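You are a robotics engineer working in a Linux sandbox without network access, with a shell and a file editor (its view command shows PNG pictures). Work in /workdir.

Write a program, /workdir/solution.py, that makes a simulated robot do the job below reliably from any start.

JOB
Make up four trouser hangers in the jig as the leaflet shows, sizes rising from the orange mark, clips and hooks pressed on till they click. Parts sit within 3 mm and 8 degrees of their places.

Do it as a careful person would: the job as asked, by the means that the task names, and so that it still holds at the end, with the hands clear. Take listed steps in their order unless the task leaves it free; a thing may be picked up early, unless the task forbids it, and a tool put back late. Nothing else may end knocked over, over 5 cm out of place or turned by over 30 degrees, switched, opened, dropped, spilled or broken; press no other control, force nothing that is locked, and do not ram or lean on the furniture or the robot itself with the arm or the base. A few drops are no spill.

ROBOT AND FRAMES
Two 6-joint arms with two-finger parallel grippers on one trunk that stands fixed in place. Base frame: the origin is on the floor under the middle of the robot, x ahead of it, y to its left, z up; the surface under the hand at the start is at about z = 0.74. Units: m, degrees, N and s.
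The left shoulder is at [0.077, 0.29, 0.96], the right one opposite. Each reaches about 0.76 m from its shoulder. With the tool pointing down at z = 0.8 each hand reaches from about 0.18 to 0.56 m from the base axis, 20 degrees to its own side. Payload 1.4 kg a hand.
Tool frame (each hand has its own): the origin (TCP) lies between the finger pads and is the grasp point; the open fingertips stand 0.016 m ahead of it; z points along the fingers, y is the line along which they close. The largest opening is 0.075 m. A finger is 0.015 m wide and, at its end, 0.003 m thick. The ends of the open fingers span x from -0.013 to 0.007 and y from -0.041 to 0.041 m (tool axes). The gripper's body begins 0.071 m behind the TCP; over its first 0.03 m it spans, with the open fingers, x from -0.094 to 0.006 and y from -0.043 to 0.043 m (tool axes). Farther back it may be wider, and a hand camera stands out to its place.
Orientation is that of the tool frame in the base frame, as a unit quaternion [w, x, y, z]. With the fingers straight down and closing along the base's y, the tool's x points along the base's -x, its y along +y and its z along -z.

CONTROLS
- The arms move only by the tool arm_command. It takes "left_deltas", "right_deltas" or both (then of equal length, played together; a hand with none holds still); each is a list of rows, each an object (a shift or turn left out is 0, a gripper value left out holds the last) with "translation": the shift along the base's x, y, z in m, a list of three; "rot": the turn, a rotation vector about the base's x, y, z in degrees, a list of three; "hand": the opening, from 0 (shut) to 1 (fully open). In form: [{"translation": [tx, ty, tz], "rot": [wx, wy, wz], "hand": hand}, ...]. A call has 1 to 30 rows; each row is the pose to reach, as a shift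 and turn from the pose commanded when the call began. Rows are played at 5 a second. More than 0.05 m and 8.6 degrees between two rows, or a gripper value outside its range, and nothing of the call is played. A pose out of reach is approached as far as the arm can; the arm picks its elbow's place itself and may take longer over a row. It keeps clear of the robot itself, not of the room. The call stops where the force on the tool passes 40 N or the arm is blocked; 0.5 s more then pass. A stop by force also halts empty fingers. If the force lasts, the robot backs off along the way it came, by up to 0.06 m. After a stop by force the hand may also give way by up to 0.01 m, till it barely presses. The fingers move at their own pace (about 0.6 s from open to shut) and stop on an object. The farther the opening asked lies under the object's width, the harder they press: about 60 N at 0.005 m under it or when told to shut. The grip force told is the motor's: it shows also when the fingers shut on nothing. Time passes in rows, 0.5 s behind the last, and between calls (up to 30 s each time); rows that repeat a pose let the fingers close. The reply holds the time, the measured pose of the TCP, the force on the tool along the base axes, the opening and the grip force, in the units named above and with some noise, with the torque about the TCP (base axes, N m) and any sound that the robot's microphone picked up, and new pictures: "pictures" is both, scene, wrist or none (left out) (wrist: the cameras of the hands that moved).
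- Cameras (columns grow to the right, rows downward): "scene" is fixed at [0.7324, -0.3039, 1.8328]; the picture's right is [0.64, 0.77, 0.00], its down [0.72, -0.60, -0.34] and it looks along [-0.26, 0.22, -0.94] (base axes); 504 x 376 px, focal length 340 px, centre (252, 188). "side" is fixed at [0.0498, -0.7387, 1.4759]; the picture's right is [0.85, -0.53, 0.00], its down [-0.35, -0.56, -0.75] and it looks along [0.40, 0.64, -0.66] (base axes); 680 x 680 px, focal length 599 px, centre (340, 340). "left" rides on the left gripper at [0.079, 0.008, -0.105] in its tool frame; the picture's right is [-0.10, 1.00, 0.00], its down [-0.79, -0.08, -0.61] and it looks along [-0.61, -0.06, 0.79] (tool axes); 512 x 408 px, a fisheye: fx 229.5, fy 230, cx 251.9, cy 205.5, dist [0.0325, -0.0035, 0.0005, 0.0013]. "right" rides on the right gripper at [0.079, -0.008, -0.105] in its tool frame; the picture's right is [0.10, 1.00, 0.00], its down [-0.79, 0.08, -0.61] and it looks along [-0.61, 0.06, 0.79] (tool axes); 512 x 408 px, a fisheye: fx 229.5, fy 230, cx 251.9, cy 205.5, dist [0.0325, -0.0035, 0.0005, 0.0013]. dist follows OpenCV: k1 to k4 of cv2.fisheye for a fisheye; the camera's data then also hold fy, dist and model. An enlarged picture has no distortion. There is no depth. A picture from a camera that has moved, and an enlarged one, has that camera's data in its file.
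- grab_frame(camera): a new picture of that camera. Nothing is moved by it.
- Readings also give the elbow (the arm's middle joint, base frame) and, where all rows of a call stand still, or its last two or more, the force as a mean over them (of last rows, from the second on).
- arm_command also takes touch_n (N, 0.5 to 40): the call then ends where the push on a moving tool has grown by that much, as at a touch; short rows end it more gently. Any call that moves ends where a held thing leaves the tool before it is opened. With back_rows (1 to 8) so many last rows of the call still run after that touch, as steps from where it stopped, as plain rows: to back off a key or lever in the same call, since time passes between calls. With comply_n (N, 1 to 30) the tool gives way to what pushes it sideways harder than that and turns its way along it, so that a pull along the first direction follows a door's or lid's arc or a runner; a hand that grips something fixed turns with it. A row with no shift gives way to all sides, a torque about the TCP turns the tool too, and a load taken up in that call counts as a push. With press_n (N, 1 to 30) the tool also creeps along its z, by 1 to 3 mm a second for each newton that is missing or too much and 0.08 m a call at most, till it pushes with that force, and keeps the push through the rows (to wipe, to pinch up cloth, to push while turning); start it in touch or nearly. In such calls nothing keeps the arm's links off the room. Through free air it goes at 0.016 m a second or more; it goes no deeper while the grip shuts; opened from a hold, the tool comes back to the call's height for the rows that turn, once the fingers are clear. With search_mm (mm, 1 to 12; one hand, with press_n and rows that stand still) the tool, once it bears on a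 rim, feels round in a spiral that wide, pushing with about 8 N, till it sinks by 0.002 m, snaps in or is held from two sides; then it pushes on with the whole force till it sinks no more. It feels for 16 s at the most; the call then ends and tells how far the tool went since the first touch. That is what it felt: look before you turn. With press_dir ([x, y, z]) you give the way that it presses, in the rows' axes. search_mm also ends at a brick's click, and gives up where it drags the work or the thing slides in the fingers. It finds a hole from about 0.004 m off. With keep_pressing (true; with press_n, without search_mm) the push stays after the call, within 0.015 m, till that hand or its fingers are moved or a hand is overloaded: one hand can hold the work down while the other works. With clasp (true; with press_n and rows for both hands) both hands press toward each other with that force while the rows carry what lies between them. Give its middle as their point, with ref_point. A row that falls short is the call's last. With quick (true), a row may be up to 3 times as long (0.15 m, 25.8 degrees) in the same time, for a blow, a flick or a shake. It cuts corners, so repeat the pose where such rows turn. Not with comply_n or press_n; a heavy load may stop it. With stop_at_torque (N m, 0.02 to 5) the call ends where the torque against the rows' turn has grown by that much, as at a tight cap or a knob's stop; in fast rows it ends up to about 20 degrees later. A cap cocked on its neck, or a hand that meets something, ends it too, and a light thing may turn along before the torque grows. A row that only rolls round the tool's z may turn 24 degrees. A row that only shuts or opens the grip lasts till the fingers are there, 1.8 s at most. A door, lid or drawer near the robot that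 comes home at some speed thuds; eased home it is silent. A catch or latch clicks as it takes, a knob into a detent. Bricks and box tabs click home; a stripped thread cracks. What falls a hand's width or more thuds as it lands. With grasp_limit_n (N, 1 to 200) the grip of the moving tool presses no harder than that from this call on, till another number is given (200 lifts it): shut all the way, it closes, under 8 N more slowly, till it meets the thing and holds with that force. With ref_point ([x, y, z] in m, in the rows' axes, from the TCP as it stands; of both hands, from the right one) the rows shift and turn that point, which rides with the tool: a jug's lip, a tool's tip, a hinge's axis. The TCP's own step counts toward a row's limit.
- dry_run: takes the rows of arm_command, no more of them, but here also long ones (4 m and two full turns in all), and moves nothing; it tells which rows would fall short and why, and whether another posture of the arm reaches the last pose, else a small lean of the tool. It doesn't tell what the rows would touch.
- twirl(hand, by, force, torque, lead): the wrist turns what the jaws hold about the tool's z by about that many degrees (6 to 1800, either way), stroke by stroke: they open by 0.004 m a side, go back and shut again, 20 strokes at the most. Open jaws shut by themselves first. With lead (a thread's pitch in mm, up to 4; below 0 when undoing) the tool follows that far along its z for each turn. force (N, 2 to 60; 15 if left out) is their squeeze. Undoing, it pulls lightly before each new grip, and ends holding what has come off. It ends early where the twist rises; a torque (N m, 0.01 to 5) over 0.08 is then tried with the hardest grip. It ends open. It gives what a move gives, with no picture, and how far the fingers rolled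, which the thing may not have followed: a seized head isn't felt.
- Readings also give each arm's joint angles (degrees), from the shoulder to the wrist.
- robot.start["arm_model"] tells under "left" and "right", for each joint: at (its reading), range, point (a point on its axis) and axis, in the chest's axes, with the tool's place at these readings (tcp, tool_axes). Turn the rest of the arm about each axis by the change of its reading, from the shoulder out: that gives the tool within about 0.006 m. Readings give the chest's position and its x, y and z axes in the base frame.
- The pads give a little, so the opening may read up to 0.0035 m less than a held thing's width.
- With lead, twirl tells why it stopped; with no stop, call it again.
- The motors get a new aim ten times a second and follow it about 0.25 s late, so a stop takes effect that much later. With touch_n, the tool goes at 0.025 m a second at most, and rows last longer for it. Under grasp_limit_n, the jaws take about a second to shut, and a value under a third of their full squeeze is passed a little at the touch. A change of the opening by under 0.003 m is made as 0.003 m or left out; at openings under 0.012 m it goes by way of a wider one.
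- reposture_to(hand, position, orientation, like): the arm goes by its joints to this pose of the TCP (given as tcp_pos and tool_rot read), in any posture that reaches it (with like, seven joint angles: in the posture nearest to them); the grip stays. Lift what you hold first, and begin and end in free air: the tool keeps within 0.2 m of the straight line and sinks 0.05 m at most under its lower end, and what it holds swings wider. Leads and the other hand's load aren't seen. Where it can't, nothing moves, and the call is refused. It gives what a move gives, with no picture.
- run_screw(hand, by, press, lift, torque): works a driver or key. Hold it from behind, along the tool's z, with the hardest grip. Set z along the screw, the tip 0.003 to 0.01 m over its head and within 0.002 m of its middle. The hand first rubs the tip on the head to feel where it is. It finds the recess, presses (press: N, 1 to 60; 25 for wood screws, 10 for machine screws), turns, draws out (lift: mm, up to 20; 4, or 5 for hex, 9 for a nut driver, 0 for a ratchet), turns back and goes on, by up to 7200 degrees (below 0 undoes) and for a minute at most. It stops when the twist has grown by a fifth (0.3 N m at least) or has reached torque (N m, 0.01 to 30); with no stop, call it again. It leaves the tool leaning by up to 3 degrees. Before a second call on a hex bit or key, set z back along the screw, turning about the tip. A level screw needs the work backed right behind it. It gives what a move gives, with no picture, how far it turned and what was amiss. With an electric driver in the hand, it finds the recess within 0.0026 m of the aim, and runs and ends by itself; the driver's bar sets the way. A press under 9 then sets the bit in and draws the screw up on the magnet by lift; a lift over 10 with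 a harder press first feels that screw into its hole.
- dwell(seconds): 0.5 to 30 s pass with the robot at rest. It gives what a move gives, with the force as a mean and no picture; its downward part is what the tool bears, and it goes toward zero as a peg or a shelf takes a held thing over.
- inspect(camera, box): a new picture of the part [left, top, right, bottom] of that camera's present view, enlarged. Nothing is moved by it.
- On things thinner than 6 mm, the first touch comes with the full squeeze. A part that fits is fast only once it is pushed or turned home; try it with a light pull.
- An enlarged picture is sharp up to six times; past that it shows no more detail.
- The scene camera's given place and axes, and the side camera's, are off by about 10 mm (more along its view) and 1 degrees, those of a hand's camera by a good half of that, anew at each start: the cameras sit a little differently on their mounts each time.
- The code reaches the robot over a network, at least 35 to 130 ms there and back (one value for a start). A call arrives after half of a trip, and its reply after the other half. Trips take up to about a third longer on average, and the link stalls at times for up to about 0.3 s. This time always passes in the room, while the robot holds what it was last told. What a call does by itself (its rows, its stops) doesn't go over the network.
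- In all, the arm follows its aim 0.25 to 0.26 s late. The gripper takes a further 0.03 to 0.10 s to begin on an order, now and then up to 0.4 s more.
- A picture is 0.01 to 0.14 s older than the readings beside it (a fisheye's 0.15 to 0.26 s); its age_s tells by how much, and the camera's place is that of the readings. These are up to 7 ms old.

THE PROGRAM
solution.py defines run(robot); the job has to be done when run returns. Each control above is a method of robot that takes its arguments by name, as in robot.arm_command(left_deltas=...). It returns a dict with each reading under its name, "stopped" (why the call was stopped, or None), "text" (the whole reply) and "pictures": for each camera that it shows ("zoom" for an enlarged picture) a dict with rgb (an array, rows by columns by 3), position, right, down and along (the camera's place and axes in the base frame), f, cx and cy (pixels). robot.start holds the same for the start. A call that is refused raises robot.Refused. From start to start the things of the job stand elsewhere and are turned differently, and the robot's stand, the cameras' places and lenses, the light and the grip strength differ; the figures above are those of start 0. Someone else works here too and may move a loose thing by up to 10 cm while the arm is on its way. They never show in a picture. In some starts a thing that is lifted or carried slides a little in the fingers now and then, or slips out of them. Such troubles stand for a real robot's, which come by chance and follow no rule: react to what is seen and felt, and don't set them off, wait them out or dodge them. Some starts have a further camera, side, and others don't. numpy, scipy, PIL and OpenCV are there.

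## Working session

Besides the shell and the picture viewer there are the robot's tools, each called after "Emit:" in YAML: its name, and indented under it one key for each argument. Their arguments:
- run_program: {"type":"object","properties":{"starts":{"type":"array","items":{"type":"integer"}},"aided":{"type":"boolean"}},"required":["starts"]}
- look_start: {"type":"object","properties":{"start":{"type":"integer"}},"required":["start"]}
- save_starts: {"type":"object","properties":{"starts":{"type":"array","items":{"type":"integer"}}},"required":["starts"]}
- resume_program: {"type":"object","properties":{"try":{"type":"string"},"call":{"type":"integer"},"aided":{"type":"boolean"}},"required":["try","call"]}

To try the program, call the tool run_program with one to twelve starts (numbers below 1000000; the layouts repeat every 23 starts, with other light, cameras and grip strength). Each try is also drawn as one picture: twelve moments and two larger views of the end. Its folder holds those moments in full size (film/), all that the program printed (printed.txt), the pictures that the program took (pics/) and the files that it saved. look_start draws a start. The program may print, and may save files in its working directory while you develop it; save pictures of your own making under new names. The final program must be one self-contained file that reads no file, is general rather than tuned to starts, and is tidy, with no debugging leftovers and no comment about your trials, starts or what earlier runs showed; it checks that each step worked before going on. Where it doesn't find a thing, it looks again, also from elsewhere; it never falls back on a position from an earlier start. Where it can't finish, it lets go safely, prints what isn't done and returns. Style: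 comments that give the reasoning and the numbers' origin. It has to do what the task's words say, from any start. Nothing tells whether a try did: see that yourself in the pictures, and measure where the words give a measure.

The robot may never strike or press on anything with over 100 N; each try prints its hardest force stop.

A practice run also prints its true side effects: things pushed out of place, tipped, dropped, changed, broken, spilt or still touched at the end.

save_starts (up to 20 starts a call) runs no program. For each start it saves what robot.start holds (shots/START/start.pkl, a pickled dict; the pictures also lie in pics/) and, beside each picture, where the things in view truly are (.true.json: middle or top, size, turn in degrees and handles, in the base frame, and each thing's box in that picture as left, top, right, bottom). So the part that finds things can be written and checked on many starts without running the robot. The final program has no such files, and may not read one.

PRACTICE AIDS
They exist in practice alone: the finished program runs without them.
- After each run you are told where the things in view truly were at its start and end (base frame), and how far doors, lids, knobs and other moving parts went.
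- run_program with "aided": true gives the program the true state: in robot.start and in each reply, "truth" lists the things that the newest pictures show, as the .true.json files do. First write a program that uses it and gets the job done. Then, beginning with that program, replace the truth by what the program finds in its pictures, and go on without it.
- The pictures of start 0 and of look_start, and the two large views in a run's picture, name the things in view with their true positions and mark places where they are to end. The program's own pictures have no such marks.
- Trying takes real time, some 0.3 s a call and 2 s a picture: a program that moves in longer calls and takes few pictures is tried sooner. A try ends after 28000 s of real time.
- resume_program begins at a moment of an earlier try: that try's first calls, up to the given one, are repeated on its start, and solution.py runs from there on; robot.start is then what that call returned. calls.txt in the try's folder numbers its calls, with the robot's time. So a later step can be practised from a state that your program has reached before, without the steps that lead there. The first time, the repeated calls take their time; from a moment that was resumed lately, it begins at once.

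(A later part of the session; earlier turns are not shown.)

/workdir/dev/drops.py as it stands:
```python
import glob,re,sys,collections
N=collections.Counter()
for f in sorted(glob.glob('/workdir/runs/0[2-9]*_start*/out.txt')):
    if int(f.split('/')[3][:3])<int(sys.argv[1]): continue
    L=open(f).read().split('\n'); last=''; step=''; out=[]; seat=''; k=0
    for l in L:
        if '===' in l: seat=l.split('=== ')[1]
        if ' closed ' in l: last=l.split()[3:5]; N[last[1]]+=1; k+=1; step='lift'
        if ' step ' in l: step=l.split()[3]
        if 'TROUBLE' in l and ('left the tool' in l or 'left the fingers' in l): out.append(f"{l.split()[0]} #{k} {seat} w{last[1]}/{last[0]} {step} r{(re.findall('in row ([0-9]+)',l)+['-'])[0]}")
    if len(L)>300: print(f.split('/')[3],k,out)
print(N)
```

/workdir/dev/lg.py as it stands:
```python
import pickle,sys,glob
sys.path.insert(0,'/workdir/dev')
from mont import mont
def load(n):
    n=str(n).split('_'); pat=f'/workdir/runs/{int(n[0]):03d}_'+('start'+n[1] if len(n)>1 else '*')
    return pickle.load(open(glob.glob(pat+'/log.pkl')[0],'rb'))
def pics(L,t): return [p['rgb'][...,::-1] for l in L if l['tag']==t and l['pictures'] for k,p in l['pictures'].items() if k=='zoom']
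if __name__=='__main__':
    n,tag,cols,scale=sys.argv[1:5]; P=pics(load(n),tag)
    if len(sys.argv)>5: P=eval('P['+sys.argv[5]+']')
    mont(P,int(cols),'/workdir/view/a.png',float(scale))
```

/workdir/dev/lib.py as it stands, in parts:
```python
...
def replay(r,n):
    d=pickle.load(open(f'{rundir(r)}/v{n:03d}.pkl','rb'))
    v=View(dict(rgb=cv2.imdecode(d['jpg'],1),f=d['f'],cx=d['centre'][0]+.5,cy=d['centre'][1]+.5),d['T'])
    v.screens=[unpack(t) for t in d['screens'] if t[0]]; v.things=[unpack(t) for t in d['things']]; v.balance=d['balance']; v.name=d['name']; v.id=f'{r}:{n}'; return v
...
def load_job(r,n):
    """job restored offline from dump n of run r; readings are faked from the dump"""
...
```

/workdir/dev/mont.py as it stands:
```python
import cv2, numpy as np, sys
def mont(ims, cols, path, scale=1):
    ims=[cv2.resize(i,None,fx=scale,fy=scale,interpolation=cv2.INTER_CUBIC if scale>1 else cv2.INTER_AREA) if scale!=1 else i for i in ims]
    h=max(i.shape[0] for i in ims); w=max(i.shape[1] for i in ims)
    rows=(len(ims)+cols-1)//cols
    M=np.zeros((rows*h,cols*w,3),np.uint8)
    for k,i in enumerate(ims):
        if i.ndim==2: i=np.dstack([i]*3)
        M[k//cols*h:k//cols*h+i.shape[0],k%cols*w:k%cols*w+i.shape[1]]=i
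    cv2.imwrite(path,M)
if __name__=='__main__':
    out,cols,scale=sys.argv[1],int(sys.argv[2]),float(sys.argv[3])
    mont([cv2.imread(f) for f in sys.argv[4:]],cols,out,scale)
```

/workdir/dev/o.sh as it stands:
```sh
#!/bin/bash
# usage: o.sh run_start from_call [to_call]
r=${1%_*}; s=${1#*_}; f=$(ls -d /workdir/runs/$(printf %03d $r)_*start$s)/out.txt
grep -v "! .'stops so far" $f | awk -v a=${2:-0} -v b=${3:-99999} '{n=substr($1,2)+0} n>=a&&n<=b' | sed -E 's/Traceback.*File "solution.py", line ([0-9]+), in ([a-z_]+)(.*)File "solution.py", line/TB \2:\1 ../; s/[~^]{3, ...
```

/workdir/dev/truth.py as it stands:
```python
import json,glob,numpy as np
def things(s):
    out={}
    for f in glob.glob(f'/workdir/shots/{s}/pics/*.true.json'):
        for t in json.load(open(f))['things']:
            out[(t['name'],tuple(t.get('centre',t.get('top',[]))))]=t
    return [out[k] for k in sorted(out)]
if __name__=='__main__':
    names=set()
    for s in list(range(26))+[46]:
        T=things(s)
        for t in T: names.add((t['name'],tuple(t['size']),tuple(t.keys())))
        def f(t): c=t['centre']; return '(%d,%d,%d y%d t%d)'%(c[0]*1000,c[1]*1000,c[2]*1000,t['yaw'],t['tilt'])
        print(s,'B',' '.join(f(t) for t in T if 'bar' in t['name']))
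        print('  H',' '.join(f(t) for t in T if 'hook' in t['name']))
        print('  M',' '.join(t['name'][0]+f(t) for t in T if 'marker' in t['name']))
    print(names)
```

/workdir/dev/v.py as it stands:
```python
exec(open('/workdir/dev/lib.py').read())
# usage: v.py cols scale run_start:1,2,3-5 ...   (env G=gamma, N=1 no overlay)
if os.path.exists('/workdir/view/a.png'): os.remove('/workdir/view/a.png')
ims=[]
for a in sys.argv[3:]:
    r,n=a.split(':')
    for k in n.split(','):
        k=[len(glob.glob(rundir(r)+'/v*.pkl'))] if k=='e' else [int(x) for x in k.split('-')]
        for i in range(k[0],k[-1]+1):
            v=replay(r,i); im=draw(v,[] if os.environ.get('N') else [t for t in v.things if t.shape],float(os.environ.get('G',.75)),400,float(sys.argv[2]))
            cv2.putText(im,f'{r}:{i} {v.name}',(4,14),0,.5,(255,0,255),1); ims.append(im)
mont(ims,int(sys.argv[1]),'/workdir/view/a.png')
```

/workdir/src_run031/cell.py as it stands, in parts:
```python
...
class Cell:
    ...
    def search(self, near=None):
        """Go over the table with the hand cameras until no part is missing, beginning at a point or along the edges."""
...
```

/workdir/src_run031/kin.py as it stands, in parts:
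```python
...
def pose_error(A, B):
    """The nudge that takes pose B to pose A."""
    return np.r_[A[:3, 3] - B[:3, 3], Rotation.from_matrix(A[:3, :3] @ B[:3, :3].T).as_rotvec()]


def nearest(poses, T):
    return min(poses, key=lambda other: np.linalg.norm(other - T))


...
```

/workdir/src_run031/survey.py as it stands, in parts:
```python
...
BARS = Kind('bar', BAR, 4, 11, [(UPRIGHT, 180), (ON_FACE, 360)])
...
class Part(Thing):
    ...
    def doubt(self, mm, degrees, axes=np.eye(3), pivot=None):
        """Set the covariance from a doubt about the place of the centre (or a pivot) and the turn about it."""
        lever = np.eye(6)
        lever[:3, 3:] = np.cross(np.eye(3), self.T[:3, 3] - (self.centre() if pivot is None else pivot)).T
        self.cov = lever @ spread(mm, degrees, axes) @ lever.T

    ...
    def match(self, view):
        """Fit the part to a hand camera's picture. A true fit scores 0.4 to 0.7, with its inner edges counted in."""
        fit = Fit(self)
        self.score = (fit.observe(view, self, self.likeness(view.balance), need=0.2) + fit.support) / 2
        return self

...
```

```bash
cd /workdir && M=14 python3 dev/st.py 31 | cut -c1-170; python3 dev/drops.py 31 | tail -15
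```

```text
31_109 (L17) b1 b1 b1 b1 c1 c1 c1 c1 c2 c1 c1 c1 m2 m1 m1 m1 h2 h1 h1 h1 | c841 p191 END real 2117 s cpu 102 s
   c59 p16 [bring out clip 5.5] === bring out clip 5.5
   c364 p86 [right clip 4] NOTE jig again 0.57 [5.4 -2.9 1.4 -0.2 -0.1 0.2]
   c364 p87 [right clip 4] the board has shifted aim<fit
   c467 p108 [right clip 2] NOTE jig again 0.61 [-6.5 2.3 -0.9 -0.2 -0.1 -0.2]
   c467 p109 [right clip 2] the board has shifted aim<fit
   c510 p118 [right clip 1] the fingers did not close on the part as planned close_on<hand_over
31_110 (L18) b1 b1 b1 b1 c1 c1 c2 c1 c1 c1 c1 c1 m2 m1 m2 m2 h1 h1 h2 h1 | c877 p187 END real 2335 s cpu 105 s
31_111 (L19) b1 b1 b1 b1 c1 c1 c1 c1 c2 c1 c1 c1 m2 m1 m3 m1 h1 h2 h1 h3 | c917 p190 END real 2379 s cpu 129 s
   c453 p99 [right clip 2] ! ["stopped in (right hand): the force on the tool changed by as much as was asked
   c849 p177 [hook 1] nopath right [-19.8 14.5 85 74.9 0 -0.3] [71.4 57.6 88.2 -38.2 38.9 -101.3] [array([208.9 512.4 80.9]) array([
   c849 p177 [hook 1] there is no free path travel<hand_over
31_113 (L21) b1 b1 b1 b1 c1 c1 c1 c1 c1 c1 c1 c1 m1 m1 m1 m1 h7 h1 h2 h1 | c950 p204 END real 2497 s cpu 141 s
   c59 p16 [bring out red marker 20] === bring out red marker 20
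   c751 p161 [hook 4] a hook does not go in thread<fit
   c821 p176 [hook 2] ! ['heard: thud' 'stopped in (left hand): the held thing left the tool
   c821 p176 [hook 2] the left arm was stopped (stopped in row 17 (left hand): the held thing left the tool; 
31_114 (L22) b1 b1 b1 b1 c1 c1 c1 c1 c1 c1 c1 c1 m1 m2 m1 m1 h1 h1 h1 h2 | c915 p197 END real 2307 s cpu 114 s
   c61 p18 [bring out yellow marker 20] === bring out yellow marker 20
   c274 p65 [left clip 2] NOTE leaning 0 0
   c274 p66 [left clip 2] a clip is not where it was pick
   c548 p121 [right clip 1] NOTE jig again 0.51 [-4.5 1.2 0.4 -0.1 -0.2 -0.5]
   c548 p122 [right clip 1] the board has shifted aim<fit
31_116 (L1) b1 b1 b1 b1 c1 c3 c1 c1 c1 c2 c1 c1 m1 m1 m1 m2 | c1025 p225 END real 3099 s cpu 362 s
   c140 p39 [bar 1] the part is not seen in the other hand hand_over
   c228 p59 [left clip 3] a clip is hard to see pick
   c264 p69 [left clip 3] the left clip 3 is not well seated check_seat<fit
   c624 p140 [right clip 1] a clip has turned in the fingers aim<fit
   c959 p211 [hook 4] ! ['stopped in (right hand): the held thing left the tool
   c959 p211 [hook 4] the right arm was stopped (stopped in row 6 (right hand): the held thing left the tool; 
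31_117 (L2) b3 b1 b1 b1 c1 c2 c1 c1 c1 c1 c1 c2 m1 m1 m1 m1 h4 h4 h2 h8 | c1171 p243 END real 3197 s cpu 250 s
   c64 p18 [bring out clip 20] === bring out clip 20
   c76 p21 [bring out clip 20] NOTE swung 39 [-4 3.2 -7.3 -2 -12.4 -3.8]
   c141 p36 [bar 2] ! ['stopped in (left hand): the held thing left the tool
   c159 p42 [bar 1] the hand did not get to its grasp close_on<pick+++++
   c740 p167 [hook 4] ! ['stopped in (left hand): the held thing left the tool
   c740 p167 [hook 4] the left arm was stopped (stopped in row 8 (left hand): the held thing left the tool; 
   c990 p209 [hook 1] ! ["stopped in (left hand): the force on the tool changed by as much as was asked
   c990 p209 [hook 1] the hand did not get to its grasp close_on<pick
   c1023 p215 [hook 1] the fingers did not close on the part as planned close_on<hand_over
   c1030 p217 [hook 1] the part is not seen in the other hand hand_over
   c1042 p219 [hook 1] the fingers did not close on the part as planned close_on<hand_over
   c1049 p221 [hook 1] the hand did not get to its grasp close_on<hand_over
   c1125 p233 [hook 1] a hook does not go in thread<fit
31_118 (L3) b1 b1 b1 b1 c2 c1 c1 c1 c1 c1 c3 c1 m1 m1 m1 m2 h1 h3 h2 h1 | c1056 p226 END real 2798 s cpu 170 s
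   c57 p15 [ready] NOTE leaning 40 41
   c372 p83 [right clip 4] NOTE swung 47 [29 -24.6 -41.1 -60.5 -7 -38.8]
   c375 p85 [right clip 4] the part is not seen in the other hand hand_over+++++++++++++
   c469 p113 [right clip 4] the fingers did not close on the part as planned close_on<hand_over
   c476 p115 [right clip 4] the part is not seen in the other hand hand_over
   c478 p116 [right clip 4] NOTE swung 62 [-39.4 -1.9 -34.9 -39.5 42.4 42]
   c790 p178 [hook 4] NOTE leaning 32 32
   c790 p179 [hook 4] a hook is not where it was take_up
31_120 (L5) b1 b1 b1 b1 c1 c1 c1 c1 c1 c1 c1 c1 m2 m1 m2 b1 m1 h1 h2 h1 h1 | c972 p218 END real 2683 s cpu 170 s
   c60 p17 [ready] NOTE flipped green marker
   c65 p19 [bring out clip 9.2] === bring out clip 9.2
   c279 p68 [left clip 2] NOTE swung 40 [0.9 -0.5 2.5 22 24.1 -1.1]
   c282 p70 [left clip 2] the part is not seen in the other hand hand_over
   c284 p71 [left clip 2] NOTE swung 41 [-0.2 -2.4 -1.9 -32 -6.4 6.8]
   c699 p159 [yellow marker] the bar 1 is not seen in its seat aim<fit
   c867 p195 [hook 2] ! ['heard: thud' 'stopped in (left hand): the held thing left the tool
   c867 p195 [hook 2] the left arm was stopped (stopped in row 22 (left hand): the held thing left the tool; 
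   c926 p207 [hook 1] ! ['right ( joint 4 at its end (1 is at the shoulder); short by 0.01 m and 2.0 degrees)']
   c926 p207 [hook 1] the right arm was stopped (a pose is out of reach) follow<travel<hand_over
31_122 (L7) b1 b1 b1 b1 c1 c1 c1 c1 c1 c2 c1 c1 m2 m1 m1 m1 h1 h1 h2 h1 | c924 p200 END real 2459 s cpu 140 s
   c59 p17 [bring out clip 20] === bring out clip 20
   c477 p104 [right clip 2] the hand did not get to its grasp close_on<pick
   c550 p117 [right clip 1] the right arm fell short travel<hand_over
   c794 p171 [hook 2] NOTE swung 48 [-12.9 10.5 -13 9.2 27.1 11.4]
   c861 p184 [hook 1] the hand did not get to its grasp close_on<hand_over
   c863 p185 [hook 1] NOTE swung 61 [-40.2 -70.2 112.2 99.9 40.4 61.6]
   c868 p186 [hook 1] ! ["stopped in (left hand): the force on the tool changed by as much as was asked
   c870 p186 [hook 1] a hook had to be let go anyhow put_aside
31_123 (L8) b1 b1 b1 b1 c1 c1 c1 c1 c1 c1 c1 c1 m5 m1 m2 m2 h2 h1 h1 h1 | c1028 p205 END real 2683 s cpu 134 s
   c62 p16 [ready] NOTE flipped yellow marker
   c102 p27 [bar 3] ! ['stopped in (left hand): the held thing left the tool
   c102 p27 [bar 3] the left arm was stopped (stopped in row 4 (left hand): the held thing left the tool; 
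   c453 p96 [right clip 3] NOTE swung 35 [0.4 0.5 -0.5 0.3 -0.4 -0.1]
   c658 p130 [blue marker] ! ['stopped in (right hand): the held thing left the tool
   c658 p130 [blue marker] the right arm was stopped (stopped in row 6 (right hand): the held thing left the tool; 
   c900 p178 [hook 2] ! ['stopped in (left hand): the held thing left the tool
   c900 p178 [hook 2] the left arm was stopped (stopped in row 6 (left hand): the held thing left the tool; 
   c970 p191 [hook 1] ! ['stopped in (left hand): the held thing left the tool
   c970 p191 [hook 1] the left arm was stopped (stopped in row 6 (left hand): the held thing left the tool; 
31_130 (L15) b1 b1 b1 b1 c1 c1 c1 c1 c1 c1 c1 c1 m1 m2 m1 m2 h1 h2 h1 h1 | c890 p194 END real 2229 s cpu 117 s
   c522 p114 [right clip 1] the hand did not get to its grasp close_on<hand_over
   c702 p154 [hook 4] NOTE leaning 2 3
   c702 p155 [hook 4] a hook is not where it was pick
bar 49 first 0.98 mean 1.0 | clip 96 first 0.90 mean 1.1 | marker 48 first 0.65 mean 1.4 | hook 44 first 0.61 mean 1.8 | 
031_start109 34 []
031_start110 37 []
031_start111 37 []
031_start113 38 ['c821 #32 hook 2 w0.044/0.0416 pass r17']
031_start114 36 []
031_start116 48 ['c959 #44 hook 4 w0.015/0.0135 lift r6']
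031_start117 43 ['c740 #29 hook 4 w0.015/0.0134 lay r8']
031_start118 38 []
031_start120 42 ['c867 #38 hook 2 w0.004/0.0041 pass r22']
031_start122 38 []
031_start123 41 ['c102 #2 bar 3 w0.012/0.0099 fit r4', 'c658 #24 blue marker w0.022/0.0207 lift r6', 'c900 #35 hook 2 w0.004/0.0031 lift r6', 'c970 #39 hook 1 w0.004/0.0031 lift r6']
031_start130 35 []
Counter({'0.022': 259, '0.015': 90, '0.012': 52, '0.004': 44, '0.017': 16, '0.044': 11, '0.018': 6, '0.016': 1})
```

```bash
cd /workdir && grep " jig " runs/031_start109/out.txt | sed -n 7,40p | cut -c1-90; W=130 dev/o.sh 31_117 154 200; W=130 dev/o.sh 31_120 664 722
```

```text
c43 p8 jig right 0.55 [-12.3 0.3 -5.5 -1.5 1.1 2.2] 1
c46 p9 jig right 0.57 [3.1 4.7 -1.2 -0.4 0.3 0.4] 2
c48 p10 jig right 0.66 [-0.2 2.2 -1.2 0.2 0.1 0.1] 3
c50 p11 jig right 0.77 [2.3 0.5 0.8 -0 -0.1 0] 2
c52 p12 jig right 0.57 [-1.4 0.7 -0.6 0 0.2 0.2] 2
c54 p13 jig right 0.54 [-1.1 1.5 1.7 -0.3 0.1 0.1] 3
c86 p22 jig left 0.78 [-0.2 1.4 0.3 -0 -0.1 0.1] 2
c106 p28 jig left 0.64 [0.1 0.4 0.5 -0.1 -0.1 0.1] 0
c126 p34 jig left 0.69 [0.4 0.3 0.4 0 -0.1 0] 0
c146 p40 jig left 0.52 [0.6 0.5 0.6 -0 0.1 0] 1
c181 p48 jig left 0.78 [-0.8 -0.3 0 -0.3 -0.1 -0.1] 2
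c229 p57 jig left 0.8 [-0.3 -0.9 -0.1 -0.1 -0.1 -0.3] 2
c272 p66 jig left 0.73 [0 -0.7 0.3 -0.2 0.1 -0.4] 2
c317 p75 jig left 0.77 [0.3 -0.5 0.3 -0 -0 -0.2] 1
c362 p84 jig left 0.84 [-4.7 2.1 -2.6 0.2 0.1 -0.2] 20
c363 p85 jig left 0.84 [-4.5 2.1 -2.5 0.2 0.1 -0.2] 18
c364 p86 NOTE jig again 0.57 [5.4 -2.9 1.4 -0.2 -0.1 0.2]
c368 p88 jig left 0.85 [-0.5 -0.3 -2.1 0.1 -0 0.1] 2
c417 p97 jig left 0.76 [1.1 -3.4 1.6 0.2 -0.3 0.2] 10
c465 p106 jig right 0.74 [6.7 -3.3 0.6 0.1 -0.1 0.2] 32
c466 p107 jig right 0.74 [6.7 -3.2 0.7 0.1 -0 0.2] 33
c467 p108 NOTE jig again 0.61 [-6.5 2.3 -0.9 -0.2 -0.1 -0.2]
c471 p110 jig right 0.73 [0.8 -1.7 0.5 0.1 0.1 -0] 2
c527 p121 jig right 0.7 [0.1 -0.4 1 0.1 -0 -0] 1
c560 p128 jig left 0.7 [-1.9 -0.8 0.1 -0 0 0] 2
c592 p135 jig right 0.55 [-0.2 -0.1 1 -0 0.2 0.2] 1
c619 p142 jig right 0.52 [0.2 -0.6 0.6 -0.1 -0.1 -0.1] 1
c643 p149 jig right 0.53 [-0.1 -0.5 0 0 -0.2 -0] 0
c678 p158 jig left 0.7 [-1.8 1.8 -0.1 -0 -0 0] 3
c732 p167 jig right 0.58 [-0.7 -2.1 -1.2 0.2 0.1 -0.1] 4
c773 p175 jig right 0.62 [-1 -0.5 -0.4 0.1 -0 -0.1] 1
c813 p183 jig right 0.69 [-1.6 -0.7 -0.3 0.1 -0.2 0.1] 2
c155 p39 check_seat bar [77 76] [0.3 0.6 -0] [-0.2 -0.5 0.2]
c155 p40 seated [0.7 0.6]
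c155 p40 === bar 1
c157 p40 examine bar [62 62 38] [-0.3 2.3 0.6] at [182.6 233.1 1.6] [-1 0.1 0.1] 0.1
c157 p41 route pass 13.3 L hold[0 0 32] w12 y-4 l48 t4
c159 p41 pre bar [41 49] [7.7 -1.2 -2.9] [0.1 0.2 0.3]
c159 p42 TROUBLE the hand did not get to its grasp close_on<pick<take_up
c163 p42 examine bar [54 59] [-6.3 -0.9 1.9] at [184 231 0.6] [-1 0 0.1] 1.5
c163 p43 route pass 15.1 L hold[0 0 32] w12 y-6 l48 t3
c165 p43 pre bar [42 47] [7.3 -0.1 -2.8] [0.7 -0.2 0.5]
c165 p44 TROUBLE the hand did not get to its grasp close_on<pick<take_up
c169 p44 examine bar [53 57] [-7.4 2.5 2.7] at [183.8 233.4 0.6] [-1 0 0.1] 0.7
c169 p45 route pass 17.6 L hold[0 0 32] w12 y0 l46 t-8
c171 p45 pre bar [37 43] [7.9 -2.6 -2.2] [0.6 0.3 0]
c171 p46 TROUBLE the hand did not get to its grasp close_on<pick<take_up
c175 p46 examine bar [58 59] [-7.6 1.8 2.5] at [184.1 232.6 0.9] [-1 0.1 0.1] -0.2
c175 p47 route pass 20.0 L hold[0 0 32] w12 y-10 l47 t11
c177 p47 pre bar [39 45] [6.1 -3.6 -2.7] [0.3 0.5 -0.1]
c177 p48 TROUBLE the hand did not get to its grasp close_on<pick<take_up
c181 p48 examine bar [58 59] [-6.2 1.7 1.9] at [183.9 230.7 0.1] [-1 0 0.1] -0.6
c181 p49 route pass 22.2 L hold[0 0 32] w12 y-12 l47 t13
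c183 p49 pre bar [40 42] [2.9 1.1 0.4] [0.1 0.8 -0.5]
c186 p50 TROUBLE the hand did not get to its grasp close_on<pick<take_up
c191 p50 examine bar [56 54] [3.4 0.3 0.6] at [190.2 232.2 1] [-1 -0 0.2] 0.7
c191 p51 route pass 22.6 L hold[0 0 32] w12 y-13 l49 t11
c193 p51 pre bar [30 36] [2.6 0.7 0.7] [-0.8 0.7 0.2]
c196 p52 TROUBLE the hand did not get to its grasp close_on<pick<take_up
c664 p148 closed 0.02 0.022 [-0.9 -0.1 -0.3 -0 0.3 0.1] [-0.7 -0.7 -0.8]
c666 p148 held green marker [68 69] [0 0.3 -0] [1.9 0 -0.3]
c666 p149 step fit 0.0 R hold[0 0 9] w22 y-60 l14 t0
c668 p149 jig right 0.56 [-0.8 0.5 0.3 -0 0 0.2] 1
c669 p150 held green marker [57 57] [-0.1 0.1 0.2] [-0.2 0 -0]
c670 p151 target bar [79 79] [-0.1 -0.3 -0.1] [-0 -0.1 0]
c676 p152 hop [0 0 0] [-0.2 0.3 -0.2] -0.5 [0.3 0.5 9.6]
c680 p152 hop [0.4 -0.9 0] [-0.7 -1.6 -0.1] -0.6 [0.8 0.5 9.7]
c682 p152 felt [1.2 -0.6 0.2 0.7 0.3 0.1] [0.4 0.3 1.2]
c683 p152 down [-0.1 -0.1 0.6 0.3 0.2 0.2] [1.6 1.0 0.0]
c686 p152 check_seat green marker [72 72] [-0.3 -0.5 0.3] [-0 -0.1 1.1]
c686 p153 seated [0.6 0.1]
c686 p153 === yellow marker
c688 p153 examine yellow marker [84 84] [-0.5 0.4 -0] at [-80.6 -354.9 8.4] [0 -0 1] 0.8
c688 p154 route fit 0.0 R hold[0 0 9] w22 y-44 l14 t0
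c690 p154 pre yellow marker [70 69] [0.4 -1.1 0.2] [0.2 0.7 -0]
c693 p155 closed 0.0205 0.022 [0.1 0 0.3 -0.2 0.2 0.2] [-0.4 -0.7 -0.1]
c695 p155 held yellow marker [54 55] [-0 0 -0.4] [0.3 0.6 -0.3]
c695 p156 step fit 0.0 R hold[0 0 9] w22 y-44 l14 t0
c697 p156 jig right 0.58 [0.3 -0.6 0.4 -0 -0 -0.1] 0
c698 p157 held yellow marker [58 58] [0 -0.1 -0.1] [0.2 -0 0]
c699 p158 target bar [2 3] [0 0 0] [0 0 0]
c699 p159 TROUBLE the bar 1 is not seen in its seat aim<fit
c700 p159 held yellow marker [58 58] [-0 0 0] [0 -0 -0]
c701 p160 === bar 1
c707 p160 examine bar [81] [6.4 1.8 1.2] at [-83.6 1.9 52.2] [-0 -0 1] 35.6
c707 p161 route fit 0.0 R hold[0 0 32] w12 y74 l14 t0
c709 p161 pre bar [61 67] [-0.4 -0.9 3.8] [-1.6 -0.4 -0.1]
c712 p162 closed 0.0101 0.012 [0.1 1.5 -0.5 0.5 -0.1 -0.3] [0.0 1.0 2.9]
c714 p162 held bar [55 56] [-0.7 -1.7 1.1] [-2.5 1.1 0.4]
c714 p163 step fit 0.0 R hold[0 0 32] w12 y71 l18 t0
c716 p163 jig right 0.55 [0.3 -0 -0.2 -0 -0 0.2] 0
c717 p164 held bar [56 56] [-0.1 -0.3 0.1] [-0.4 0.1 0.1]
c722 p165 hop [0 0 0] [-0.2 0.2 0] -8.4 [-0.4 -0.1 -0.1]
```

```bash
cd /workdir && W=130 dev/o.sh 31_120 560 664 | grep -v "pre \|closed\|examine\|held"; python3 dev/v.py 3 0.8 31_120:134,142,149,156,160 31_117:41
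```

```text
c561 p127 poke 3.0 L hold[0 0 45] w22 y-59 l25 t0 [0.3 -0.9 0.0]
c562 p127 press 4 [-1.2 1.5 -3.1] [1.0 -0.8 3.9]
c563 p127 press 8 [-1.7 2 -3.9] [0.1 -0.8 5.9]
c564 p127 press 12 [-2.3 3.5 -5.1] [0.0 -0.5 7.7]
c565 p127 press 16 [-3 4.6 -6.5] [1.8 -1.5 9.5]
c566 p127 press 20 [-3.4 5.6 -7.3] [-0.5 -1.3 12.3]
c567 p127 ! ['heard: snap']
c567 p127 press 24 [-3.9 6.1 -9] [0.5 -2.1 13.1]
c569 p127 === red marker
c571 p128 route fit 0.0 R hold[0 0 9] w22 y-105 l14 t0
c579 p130 step fit 0.0 R hold[0 0 9] w22 y34 l14 t0
c582 p130 jig right 0.61 [0 -0.3 0.3 -0 -0.1 0] 0
c584 p132 target bar [75 75] [-0 -0.2 -0.2] [-0 -0.3 0.1]
c590 p133 hop [0 0 0] [0.6 -0.3 0] -2.2 [-0.5 -0.4 11.7]
c597 p133 hop [-0.8 0.2 0] [-1 0.9 0.2] -0.5 [0.8 0.5 7.3]
c599 p133 felt [0.7 -2.7 0.3 0.9 0.2 0.2] [-0.5 -0.9 1.8]
c600 p133 down [-1.1 -0.4 1.1 -0 -0 -0.1] [0.3 0.1 -1.1]
c603 p133 check_seat red marker [76 76] [-0.2 -1.8 0.6] [0.1 -0.3 -0.3]
c603 p134 seated [1.9 0.3]
c603 p134 === blue marker
c605 p135 route fit 3.5 R hold[0 0 9] w22 y0 l-20 t1
c612 p136 step fit 0.5 R hold[0 0 9] w22 y120 l-20 t0
c614 p136 jig right 0.56 [1 -0.3 -0.5 0 0.4 -0.1] 2
c616 p138 target bar [71 72] [0.3 0.4 -0.2] [0 -0.2 -0]
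c624 p139 hop [0 0 0] [0.7 0.3 0.2] -6.4 [0.3 -0.2 0.2]
c625 p139 down [0.5 0 3 0 -0.4 -0] [-0.9 -0.3 0.0]
c628 p139 check_seat blue marker [72 72] [0.3 1.1 1.1] [-0.3 0.4 0.2]
c628 p140 seated [1.6 0.5]
c628 p140 === green marker
c630 p141 route lay 13.3 R hold[0 0 9] w22 y-2 l20 t0
c637 p143 step lay 33.3 R hold[0 0 9] w22 y120 l20 t0
c644 p144 route lay 10.7 L hold[0 0 9] w22 y-59 l45 t0
c651 p146 step lay 10.4 L hold[0 0 9] w22 y39 l-29 t0
c657 p147 route fit 0.0 R hold[0 0 9] w22 y90 l14 t0
```

View /workdir/view/a.png

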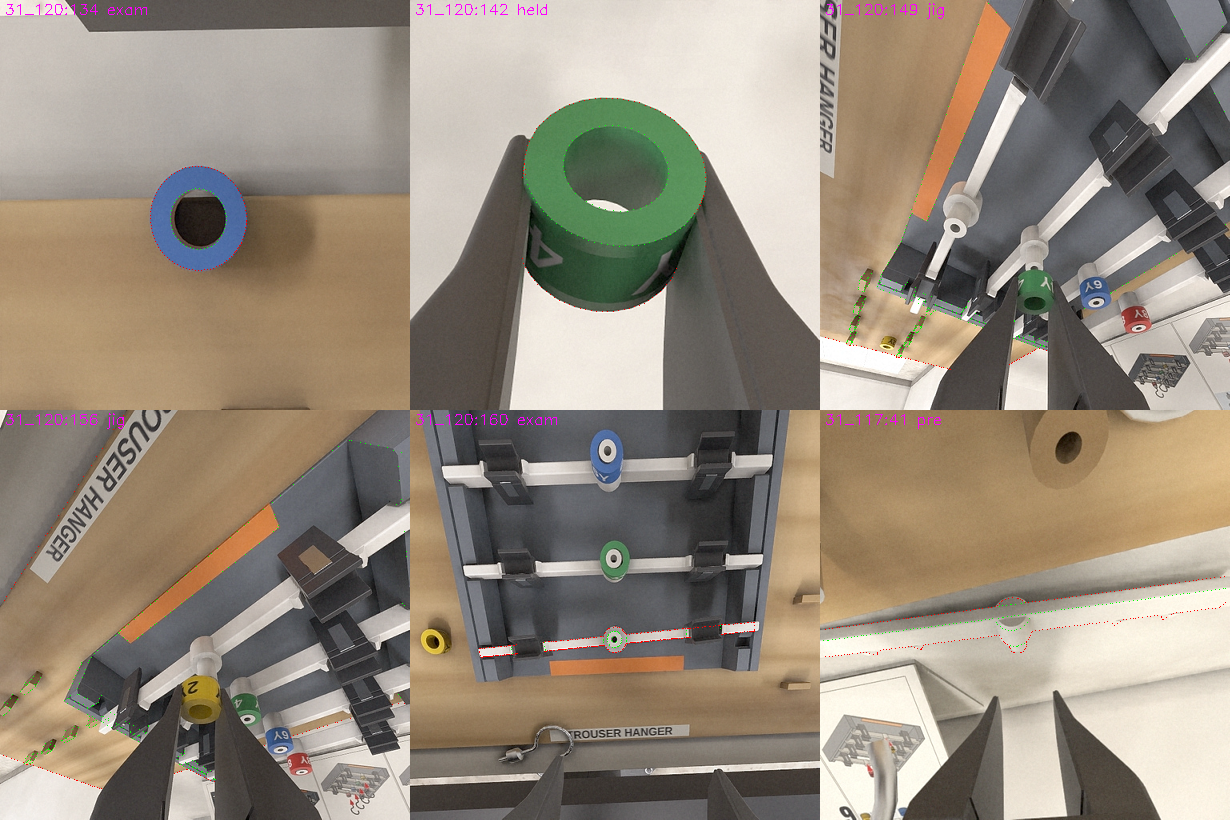

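```bash
cd /workdir && W=130 dev/o.sh 31_120 536 562; python3 dev/v.py 3 0.8 31_120:123,125,126,130,136,147
```

```text
c536 p121 offer clip [57 57] [-1.6 -2.1 -0.2] [0.5 -0.2 0.6]
c540 p122 closed 0.0216 0.022 [0.1 -0.7 -0.1 -0 -0 -0] [-1.0 0.6 1.0]
c543 p122 held clip [51 51] [0.1 1.2 0.1] [0.8 -0.4 -0.1]
c543 p123 step fit 1.0 L hold[0 0 45] w22 y-179 l-5 t0
c546 p123 jig left 0.68 [0.4 -0.2 -0.5 -0 0.4 -0.1] 2
c547 p124 held clip [51 53] [-0.5 0.1 -0.7] [0.1 -0.4 -0.1]
c548 p125 target bar [52 52] [-0.4 0.1 -0.2] [0 0.1 -0]
c553 p126 hop [0 0 0] [-0.3 0.6 0.2] -8.4 [1.0 -0.5 0.3]
c554 p126 down [-1.1 0.1 10.8 -0.2 0.2 -0.2] [-0.6 0.4 0.8]
c557 p126 check_seat clip [67 66] [-0.7 -0.2 0.7] [-0 0.2 0]
c557 p127 seated [1 0.2]
c561 p127 poke 3.0 L hold[0 0 45] w22 y-59 l25 t0 [0.3 -0.9 0.0]
c562 p127 press 4 [-1.2 1.5 -3.1] [1.0 -0.8 3.9]
```

View /workdir/view/a.png

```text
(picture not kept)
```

```bash
cd /workdir && sed -n 1,31p dev/lib.py; cat > dev/f1.py <<'EOF'
exec(open('lib.py').read())
say=lambda *a,**k:0
job,seat=load_job('31_120',569)
v,th=replay('31_120',160); skew=th[0].T; print(np.round(pose_error(skew,nearest(job.seats[3].T@BARS.twins,skew))*[1000,1000,1000,57,57,57],1))
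for n in (123,136,149,156):
    o=[]
    for T in (job.seats[3].T,skew):
        v,th=replay('31_120',n); v.screens=[s for s in v.screens if getattr(s,'kind',None) is not BARS]
        p=Part(BARS,T); p.doubt(1.5,0.7); p.match(v); o.append((round(p.score,2),np.round(pose_error(p.T,nearest(job.seats[3].T@BARS.twins,p.T))*[1000,1000,1000,57,57,57],1).tolist()))
    print(n,o)
# yaw of seated bars in final looks
import glob
for d in sorted(glob.glob('../runs/03[12]_start*')):
    if not os.path.isdir(d): continue
    r=d.split('/')[-1][1:].replace('start',''); f=sorted(glob.glob(d+'/d*.pkl'))[-1]; job,seat=load_job(r,int(f[-8:-4])); n=len(glob.glob(d+'/v*.pkl'))
    o=[]
    for k,s in enumerate(job.seats[:4]):
        v,th=replay(r,n-4+k); e=pose_error(th[0].T,nearest(s.T@BARS.twins,th[0].T))*[1000,1000,1000,57,57,57]; o.append(' '.join('%4.1f'%x for x in e))
    print(r,' | '.join(o))
EOF
cd dev; python3 f1.py
```

```text
import sys,time,pickle,glob
sys.path.insert(0,'/workdir/dev')
from lg import *
from truth import things
import os
for _f in 'kin fit parts arm survey plan route cell job main'.split():
    if os.path.exists(f'/workdir/src/{_f}.py'): exec(compile(open(f'/workdir/src/{_f}.py').read(),_f+'.py','exec'))
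np.set_printoptions(precision=2,suppress=True,linewidth=170)
U=np.array([1000,1000,1000,57.3,57.3,57.3])
def draw(v,things,gamma=.7,most=900,scale=1):
    im=np.ascontiguousarray((255*(v.raw[...,::-1].clip(0,255)/255)**gamma).astype(np.uint8))
    if scale!=1: im=cv2.resize(im,None,fx=scale,fy=scale,interpolation=cv2.INTER_CUBIC)
    for t in things:
        P,o,ol,_=v.edges(t,most)
        for u,k in zip((v.project(P)+.5)*scale,ol): im[int(u[1]),int(u[0])]=(0,0,255) if k else (0,255,0)
    return im
SH=dict(JIG=JIG,BAR=BAR,CLIP=CLIP,MARKER=MARKER,HOOK=HOOK,F0=FINGERS[0],F1=FINGERS[1],PALM=PALM)
def rundir(r):
    a,b=r.split('_'); return glob.glob(f'/workdir/runs/{int(a):03d}_*start{b}')[0]
def unpack(t):
    K={k.name:k for k in KINDS}; o=Part(K[t[1]],t[2],t[3]) if t[1] else Thing(SH.get(t[0]),t[2],t[3]); o.prior0=t[4]; return o
def replay(r,n):
    d=pickle.load(open(f'{rundir(r)}/v{n:03d}.pkl','rb'))
    v=View(dict(rgb=cv2.imdecode(d['jpg'],1),f=d['f'],cx=d['centre'][0]+.5,cy=d['centre'][1]+.5),d['T'])
    v.screens=[unpack(t) for t in d['screens'] if t[0]]; v.things=[unpack(t) for t in d['things']]; v.balance=d['balance']; v.name=d['name']; v.id=f'{r}:{n}'; return v
def replays(runs,names=None,kind=None):
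    for r in runs:
        for f in sorted(glob.glob(rundir(r)+'/v*.pkl')):
            d=pickle.load(open(f,'rb'))
            if (not names or d['name'] in names) and (not kind or (d['things'] and kind in (d['things'][0][1] or ''))): yield replay(r,int(f[-7:-4]))
from mont import montTraceback (most recent call last):
  File "/workdir/dev/f1.py", line 4, in <module>
    v,th=replay('31_120',160); skew=th[0].T; print(np.round(pose_error(skew,nearest(job.seats[3].T@BARS.twins,skew))*[1000,1000,1000,57,57,57],1))
    ^^^^
TypeError: cannot unpack non-iterable View object
```

```bash
cd /workdir/dev && sed -i '2a _r=replay\ndef replay(r,n):\n    v=_r(r,n); return v,v.things' f1.py && python3 f1.py
```

```text
[ 6.4  1.6  1.2 -1.1  0.4  2.9]
123 [(np.float64(0.64), [-0.3, 0.1, 0.6, 0.2, 0.3, -0.2]), (np.float64(0.21), [6.5, 0.9, 1.4, -1.8, -0.0, 0.7])]
136 [(np.float64(0.51), [1.7, 1.7, 2.1, -0.5, -0.7, 0.7]), (np.float64(0.57), [5.0, -0.2, 6.2, -2.6, 0.1, 2.6])]
149 [(np.float64(0.19), [1.9, 0.1, 0.9, -0.1, -0.2, -1.2]), (np.float64(0.73), [5.8, -0.6, 4.4, -1.5, 0.2, 2.8])]
156 [(0.06, [0.0, 0.0, 0.0, 0.0, 0.0, 0.0]), (np.float64(0.65), [6.2, -0.4, 5.3, -2.3, 0.1, 3.2])]
31_109  2.4 -1.2  0.1  0.2 -0.5 -0.1 |  1.3  0.6 -0.2 -0.0 -0.2  0.2 |  1.9  1.6  0.1 -0.7 -1.0  0.2 |  0.6 -0.3  0.0  0.4 -0.5 -0.0
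31_110  0.1 -0.2  0.6  0.5 -0.2  0.1 |  0.5  0.8  0.3 -0.2  0.3 -0.2 |  1.6  2.6  0.0 -0.3 -0.3  0.0 |  0.8  0.8  0.8  0.5 -1.5 -0.0
31_111  2.4 -1.2  0.8 -0.3 -1.3 -0.1 |  0.9  0.6  0.3  0.0  0.6  0.2 |  0.8  1.1  0.2 -0.6  0.0 -0.0 | -0.4  1.8  0.6  0.7 -0.4  0.2
31_113  0.9 -2.1  0.3  0.1 -1.6 -0.2 |  0.2 -0.0  0.1 -0.3 -0.2 -0.0 |  2.5 -0.5  0.8 -0.7 -0.6 -0.3 |  0.7  1.2  0.1 -0.7  0.4  0.1
31_114  0.7  0.9  0.6 -0.5 -0.1 -0.0 |  1.9  2.1  0.4  1.1 -1.0 -0.0 |  1.9  0.5  0.5  0.5 -0.1 -0.1 |  3.5  2.2  0.2  0.2 -0.7  0.1
31_116 -267.7 -110.8  1.7 -47.0 86.1 48.1 | -207.7 -26.7 -30.4 49.8 84.7 -45.1 | -147.1 -26.7 -30.6 49.3 84.8 -45.4 | -88.5 -25.8  1.1 44.6 85.2 -50.4
31_117 -0.1  1.1  0.3 -0.8 -0.5  0.1 | -0.2  2.5 -0.4  0.5 -0.5  0.5 |  0.9  3.3  0.8 -1.0 -0.5  0.1 |  0.9  0.7  1.2 -0.5 -1.9  0.1
31_118  0.2  0.7  0.4  0.3 -1.7 -0.1 |  1.1 -0.6 -0.4 -0.3 -0.3 -0.2 |  2.2  1.5 -0.2 -0.6 -0.2  0.0 | -0.0  1.1  0.0  0.0 -0.3 -0.1
31_120  1.6  0.6 -0.3 -0.4 -0.3  0.0 |  0.7  1.1 -0.2 -0.7 -1.2  0.2 |  1.0 -0.5  0.0 -0.9 -1.7 -0.1 | -0.4  2.1 -0.3 -0.5  0.2  0.0
31_122  1.3  1.1  0.7 -0.2  0.0 -0.1 | -0.1  2.7  0.3 -0.1 -0.1  0.1 | -0.8  1.2 -0.2  0.4  0.0  0.2 |  0.5  2.1  0.7 -1.1  1.5 -0.2
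31_123  1.2 -0.7  0.8 -0.3 -0.0 -0.2 |  1.2  0.6  0.0  0.0 -0.3  0.2 |  0.5  1.5  0.2 -0.7 -1.8  0.1 | -0.6  0.3 -0.0  0.4  4.2  0.1
31_130  1.4 -0.1  0.1 -0.3 -0.6 -0.1 |  0.9  0.5  0.2 -0.4 -0.1 -0.2 | -1.2  1.9 -0.1  0.5 -0.3  0.2 |  0.4  0.2  0.6 -1.2 -0.9 -0.4
32_116  1.1  0.4 -0.2 -0.8 -0.5 -0.2 | -3.1 -3.5  0.5 -0.8 -0.1  1.1 |  1.0 -0.5 -0.0 -0.7 -0.5 -0.1 | -0.6 -1.3  0.2 -1.4  0.4 -0.3
```

```bash
cd /workdir && cat > dev/pre2.py <<'EOF'
import glob,re,sys
import numpy as np
n=0
for f in sorted(sum((glob.glob(f'/workdir/runs/0{r}_*/out.txt') for r in sys.argv[1:]),[])):
    L=[l.strip() for l in open(f)]
    for i,l in enumerate(L):
        m=re.search(r' pre (.*?) \[(.*?)\] \[(.*?)\]',l)
        if not m: continue
        n+=1; d=np.array(m[3].split(),float); nx=[x for x in L[i+1:i+4] if 'TROUBLE' in x and '<pick' in x or 'TROUBLE' in x and 'pick<' in x]
        if np.linalg.norm(d)>4.5 or abs(d[2])>1.8 or (nx and 'left the tool' not in nx[0]): print(f.split('/')[-2][1:].replace('start',''),l.split()[0],m[1][:4],m[2],d,L[i-1].split()[-2],'|',nx[0].split(None,3)[3][:30] if nx else '')
print(n)
EOF
python3 dev/pre2.py 30 31; W=130 dev/o.sh 31_117 196 215;  W=130 dev/o.sh 31_117 984 1075
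```

```text
31_110 c122 bar 52 58 [3.2 3.5 3.2] l14 | 
31_111 c128 bar 42 64 [0.3 3.9 9.8] l-6 | 
31_113 c77 bar 62 66 [1.8 1.7 2.4] l35 | 
31_113 c503 clip 66 64 [-2.   0.8 -2.1] l35 | 
31_113 c613 gree 64 70 [0.5 1.1 4.4] l-5 | 
31_114 c272 clip 0 2 [0. 0. 0.] l0 | a clip is not where it was pic
31_114 c284 clip 70 72 [-0.3 -0.6 -1.9] l29 | 
31_114 c608 blue 68 71 [0.  1.4 1.9] l0 | 
31_116 c181 clip 55 61 [-0.5  1.6 -4.6] l14 | 
31_116 c226 clip 10 14 [0. 0. 0.] l14 | a clip is hard to see pick<tak
31_116 c397 clip 63 64 [ 3.4  0.4 -2.1] l14 | 
31_116 c444 clip 31 55 [4.1 1.3 3.6] l50 | 
31_116 c460 clip 67 68 [-0.9  1.4 -2.2] l29 | 
31_116 c603 clip 50 59 [ 2.2  3.2 -4.3] l29 | 
31_117 c159 bar 41 49 [ 7.7 -1.2 -2.9] l48 | the hand did not get to its gr
31_117 c165 bar 42 47 [ 7.3 -0.1 -2.8] l48 | the hand did not get to its gr
31_117 c171 bar 37 43 [ 7.9 -2.6 -2.2] l46 | the hand did not get to its gr
31_117 c177 bar 39 45 [ 6.1 -3.6 -2.7] l47 | the hand did not get to its gr
31_117 c183 bar 40 42 [2.9 1.1 0.4] l47 | the hand did not get to its gr
31_117 c193 bar 30 36 [2.6 0.7 0.7] l49 | the hand did not get to its gr
31_117 c350 clip 65 66 [ 1.9  1.9 -2.8] l29 | 
31_117 c492 clip 68 68 [-1.8  0.2 -2.1] l35 | 
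31_117 c752 hook 68 69 [ 1.1 -2.   2.3] l55 | 
31_117 c989 hook 56 56 [ 1.7 -0.2 -0.2] l-5 | the hand did not get to its gr
31_120 c709 bar 61 67 [-0.4 -0.9  3.8] l14 | 
31_122 c475 clip 64 64 [-0.4 -0.5 -1.7] l25 | the hand did not get to its gr
31_123 c114 bar 53 65 [ 0.9 -5.8  4.8] l29 | 
31_123 c445 clip 33 52 [ 1.3  2.3 -3.7] l35 | 
31_123 c586 red  68 68 [ 0.2 -2.8  2. ] l40 | 
31_123 c696 gree 61 66 [ 0.  -0.9  3.9] l-5 | 
31_123 c839 hook 56 57 [ 1.1 -1.2  2. ] l40 | 
31_123 c911 hook 37 54 [-0.1 -3.9  2.6] l40 | 
31_130 c699 hook 1 2 [0. 0. 0.] l20 | a hook is not where it was pic
302
c196 p52 TROUBLE the hand did not get to its grasp close_on<pick<take_up
c201 p52 examine bar [27 57] [-25.6 4.6 -0.7] at [164.5 236.2 0.3] [-1 0 0] 1.5
c201 p53 route pass 16.5 L hold[0 0 32] w12 y0 l43 t-22
c203 p53 pre bar [29 34] [1.6 1 0.5] [0.4 -0.7 -0.5]
c206 p54 closed 0.0098 0.012 [0.3 -0.1 -0.7 -0.2 -0 -0] [1.3 0.1 0.3]
c208 p54 held bar [48 49] [1.1 -0.9 3] [0.1 1.1 2.5]
c208 p55 step pass 7.2 R hold[0 -28 9] w18
c212 p55 offer bar [60 62] [-1.8 -1.7 2] [-0.6 -0.6 0.1]
c985 p207 === hook 1
c987 p207 examine hook [67 67] [-0.9 0.1 -1] at [-112 316.1 5.2] [1 0 -0.1] -2.2
c987 p208 route pass 9.9 L hold[0 0 27] w15 y-75 l-5 t0
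c989 p208 pre hook [56 56] [1.7 -0.2 -0.2] [-0.8 0.2 0]
c990 p209 ! ["stopped in (left hand): the force on the tool changed by as much as was asked
c990 p209 TROUBLE the hand did not get to its grasp close_on<pick<take_up
c995 p209 examine hook [67 66] [-0.3 0.9 -0.6] at [-110.7 316.8 4.4] [1 0 -0.1] -2.0
c995 p210 route pass 11.1 L hold[0 0 38] w4 y-75 l0 t0
c997 p210 pre hook [54 54] [0.3 0.2 -0.5] [0.4 0.4 0.3]
c1001 p211 closed 0.0043 0.004 [0.2 -0.4 -0.4 -0 -0.3 0.2] [1.1 0.6 0.4]
c1003 p211 held hook [52 51] [0.5 -1.3 1] [0.2 0.9 -4.3]
c1003 p212 step pass 7.2 R hold[0 -20 75] w4
c1007 p212 offer hook [78 77] [-0.6 3.9 1.9] [0.4 -0.8 0.6]
c1011 p213 closed 0.0029 0.004 [-0.2 -0.1 -1.3 0 0 -0.3] [0.3 -0.3 0.0]
c1014 p213 held hook [66 67] [-0.5 -0.1 1] [-1.6 -0.7 -0.8]
c1014 p214 step pass 3.2 L hold[0 0 27] w15
c1018 p214 offer hook [37 45] [14.1 -1.4 -12.5] [-4.4 2.1 11.7]
c1023 p215 closed 0.0 0.015 [-0.2 -0.2 -1.4 -0.1 0.4 0.3] [0.8 1.6 0.9]
c1023 p215 TROUBLE the fingers did not close on the part as planned close_on<hand_over
c1024 p215 held hook [57 51] [0.4 0.6 -0.3] [0.4 -0 0.7]
c1026 p216 step pass 6.5 L hold[0 0 27] w15
c1030 p216 offer hook [35 37] [-5.1 -3.7 -6.9] [1.8 -0.1 -1.2]
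c1030 p217 TROUBLE the part is not seen in the other hand hand_over
c1031 p217 held hook [57 57] [-1.9 2.6 -3.9] [3.9 5.4 1]
c1033 p218 step pass 8.3 L hold[0 0 27] w15
c1037 p218 offer hook [42 40] [-2.5 -1.6 -7] [0.6 -2 -1.2]
c1042 p219 closed 0.0 0.015 [-0.1 0.9 -5.2 0.2 1.2 0.2] [-0.7 6.6 1.5]
c1042 p219 TROUBLE the fingers did not close on the part as planned close_on<hand_over
c1043 p219 held hook [50 49] [0.6 -2.7 -0.1] [2.7 0.5 -3.8]
c1045 p220 step pass 8.4 L hold[0 0 27] w15
c1049 p220 offer hook [29 53] [2 -14.2 -7.3] [-22.7 0.3 -2.4]
c1049 p221 TROUBLE the hand did not get to its grasp close_on<hand_over
c1050 p221 held hook [50 47] [2.7 -2.3 -0.4] [-8.5 -2.4 3.3]
c1052 p222 step pass 10.1 L hold[0 0 27] w15
c1055 p222 offer hook [36 57] [-10.6 -6.8 5.2] [4.9 10.8 5]
c1058 p223 closed 0.0139 0.015 [1.1 0.8 -0.8 -0 -0 0.1] [1.1 0.1 -0.1]
c1061 p223 held hook [74 77] [-0.6 0.5 -2.7] [-12.7 -0.2 4.9]
c1061 p224 step fit 1.2 L hold[0 0 27] w15 y-77 l41 t1
c1063 p224 jig left 0.51 [-1 -1.7 0.2 0 -0.2 0.1] 2
c1064 p225 held hook [67 68] [-0.1 0.1 -0.1] [-0.5 -0.2 0.1]
c1065 p226 target yellow marker [77 77] [0.1 0.5 -0.2] [-0 -0.1 -0]
c1071 p227 hop [0 0 0] [0.3 0.4 0] -2.9 [-2.0 1.3 6.8]
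c1073 p227 held hook [69 68] [0 -0 0.1] [0.1 -0 -0.1]
```

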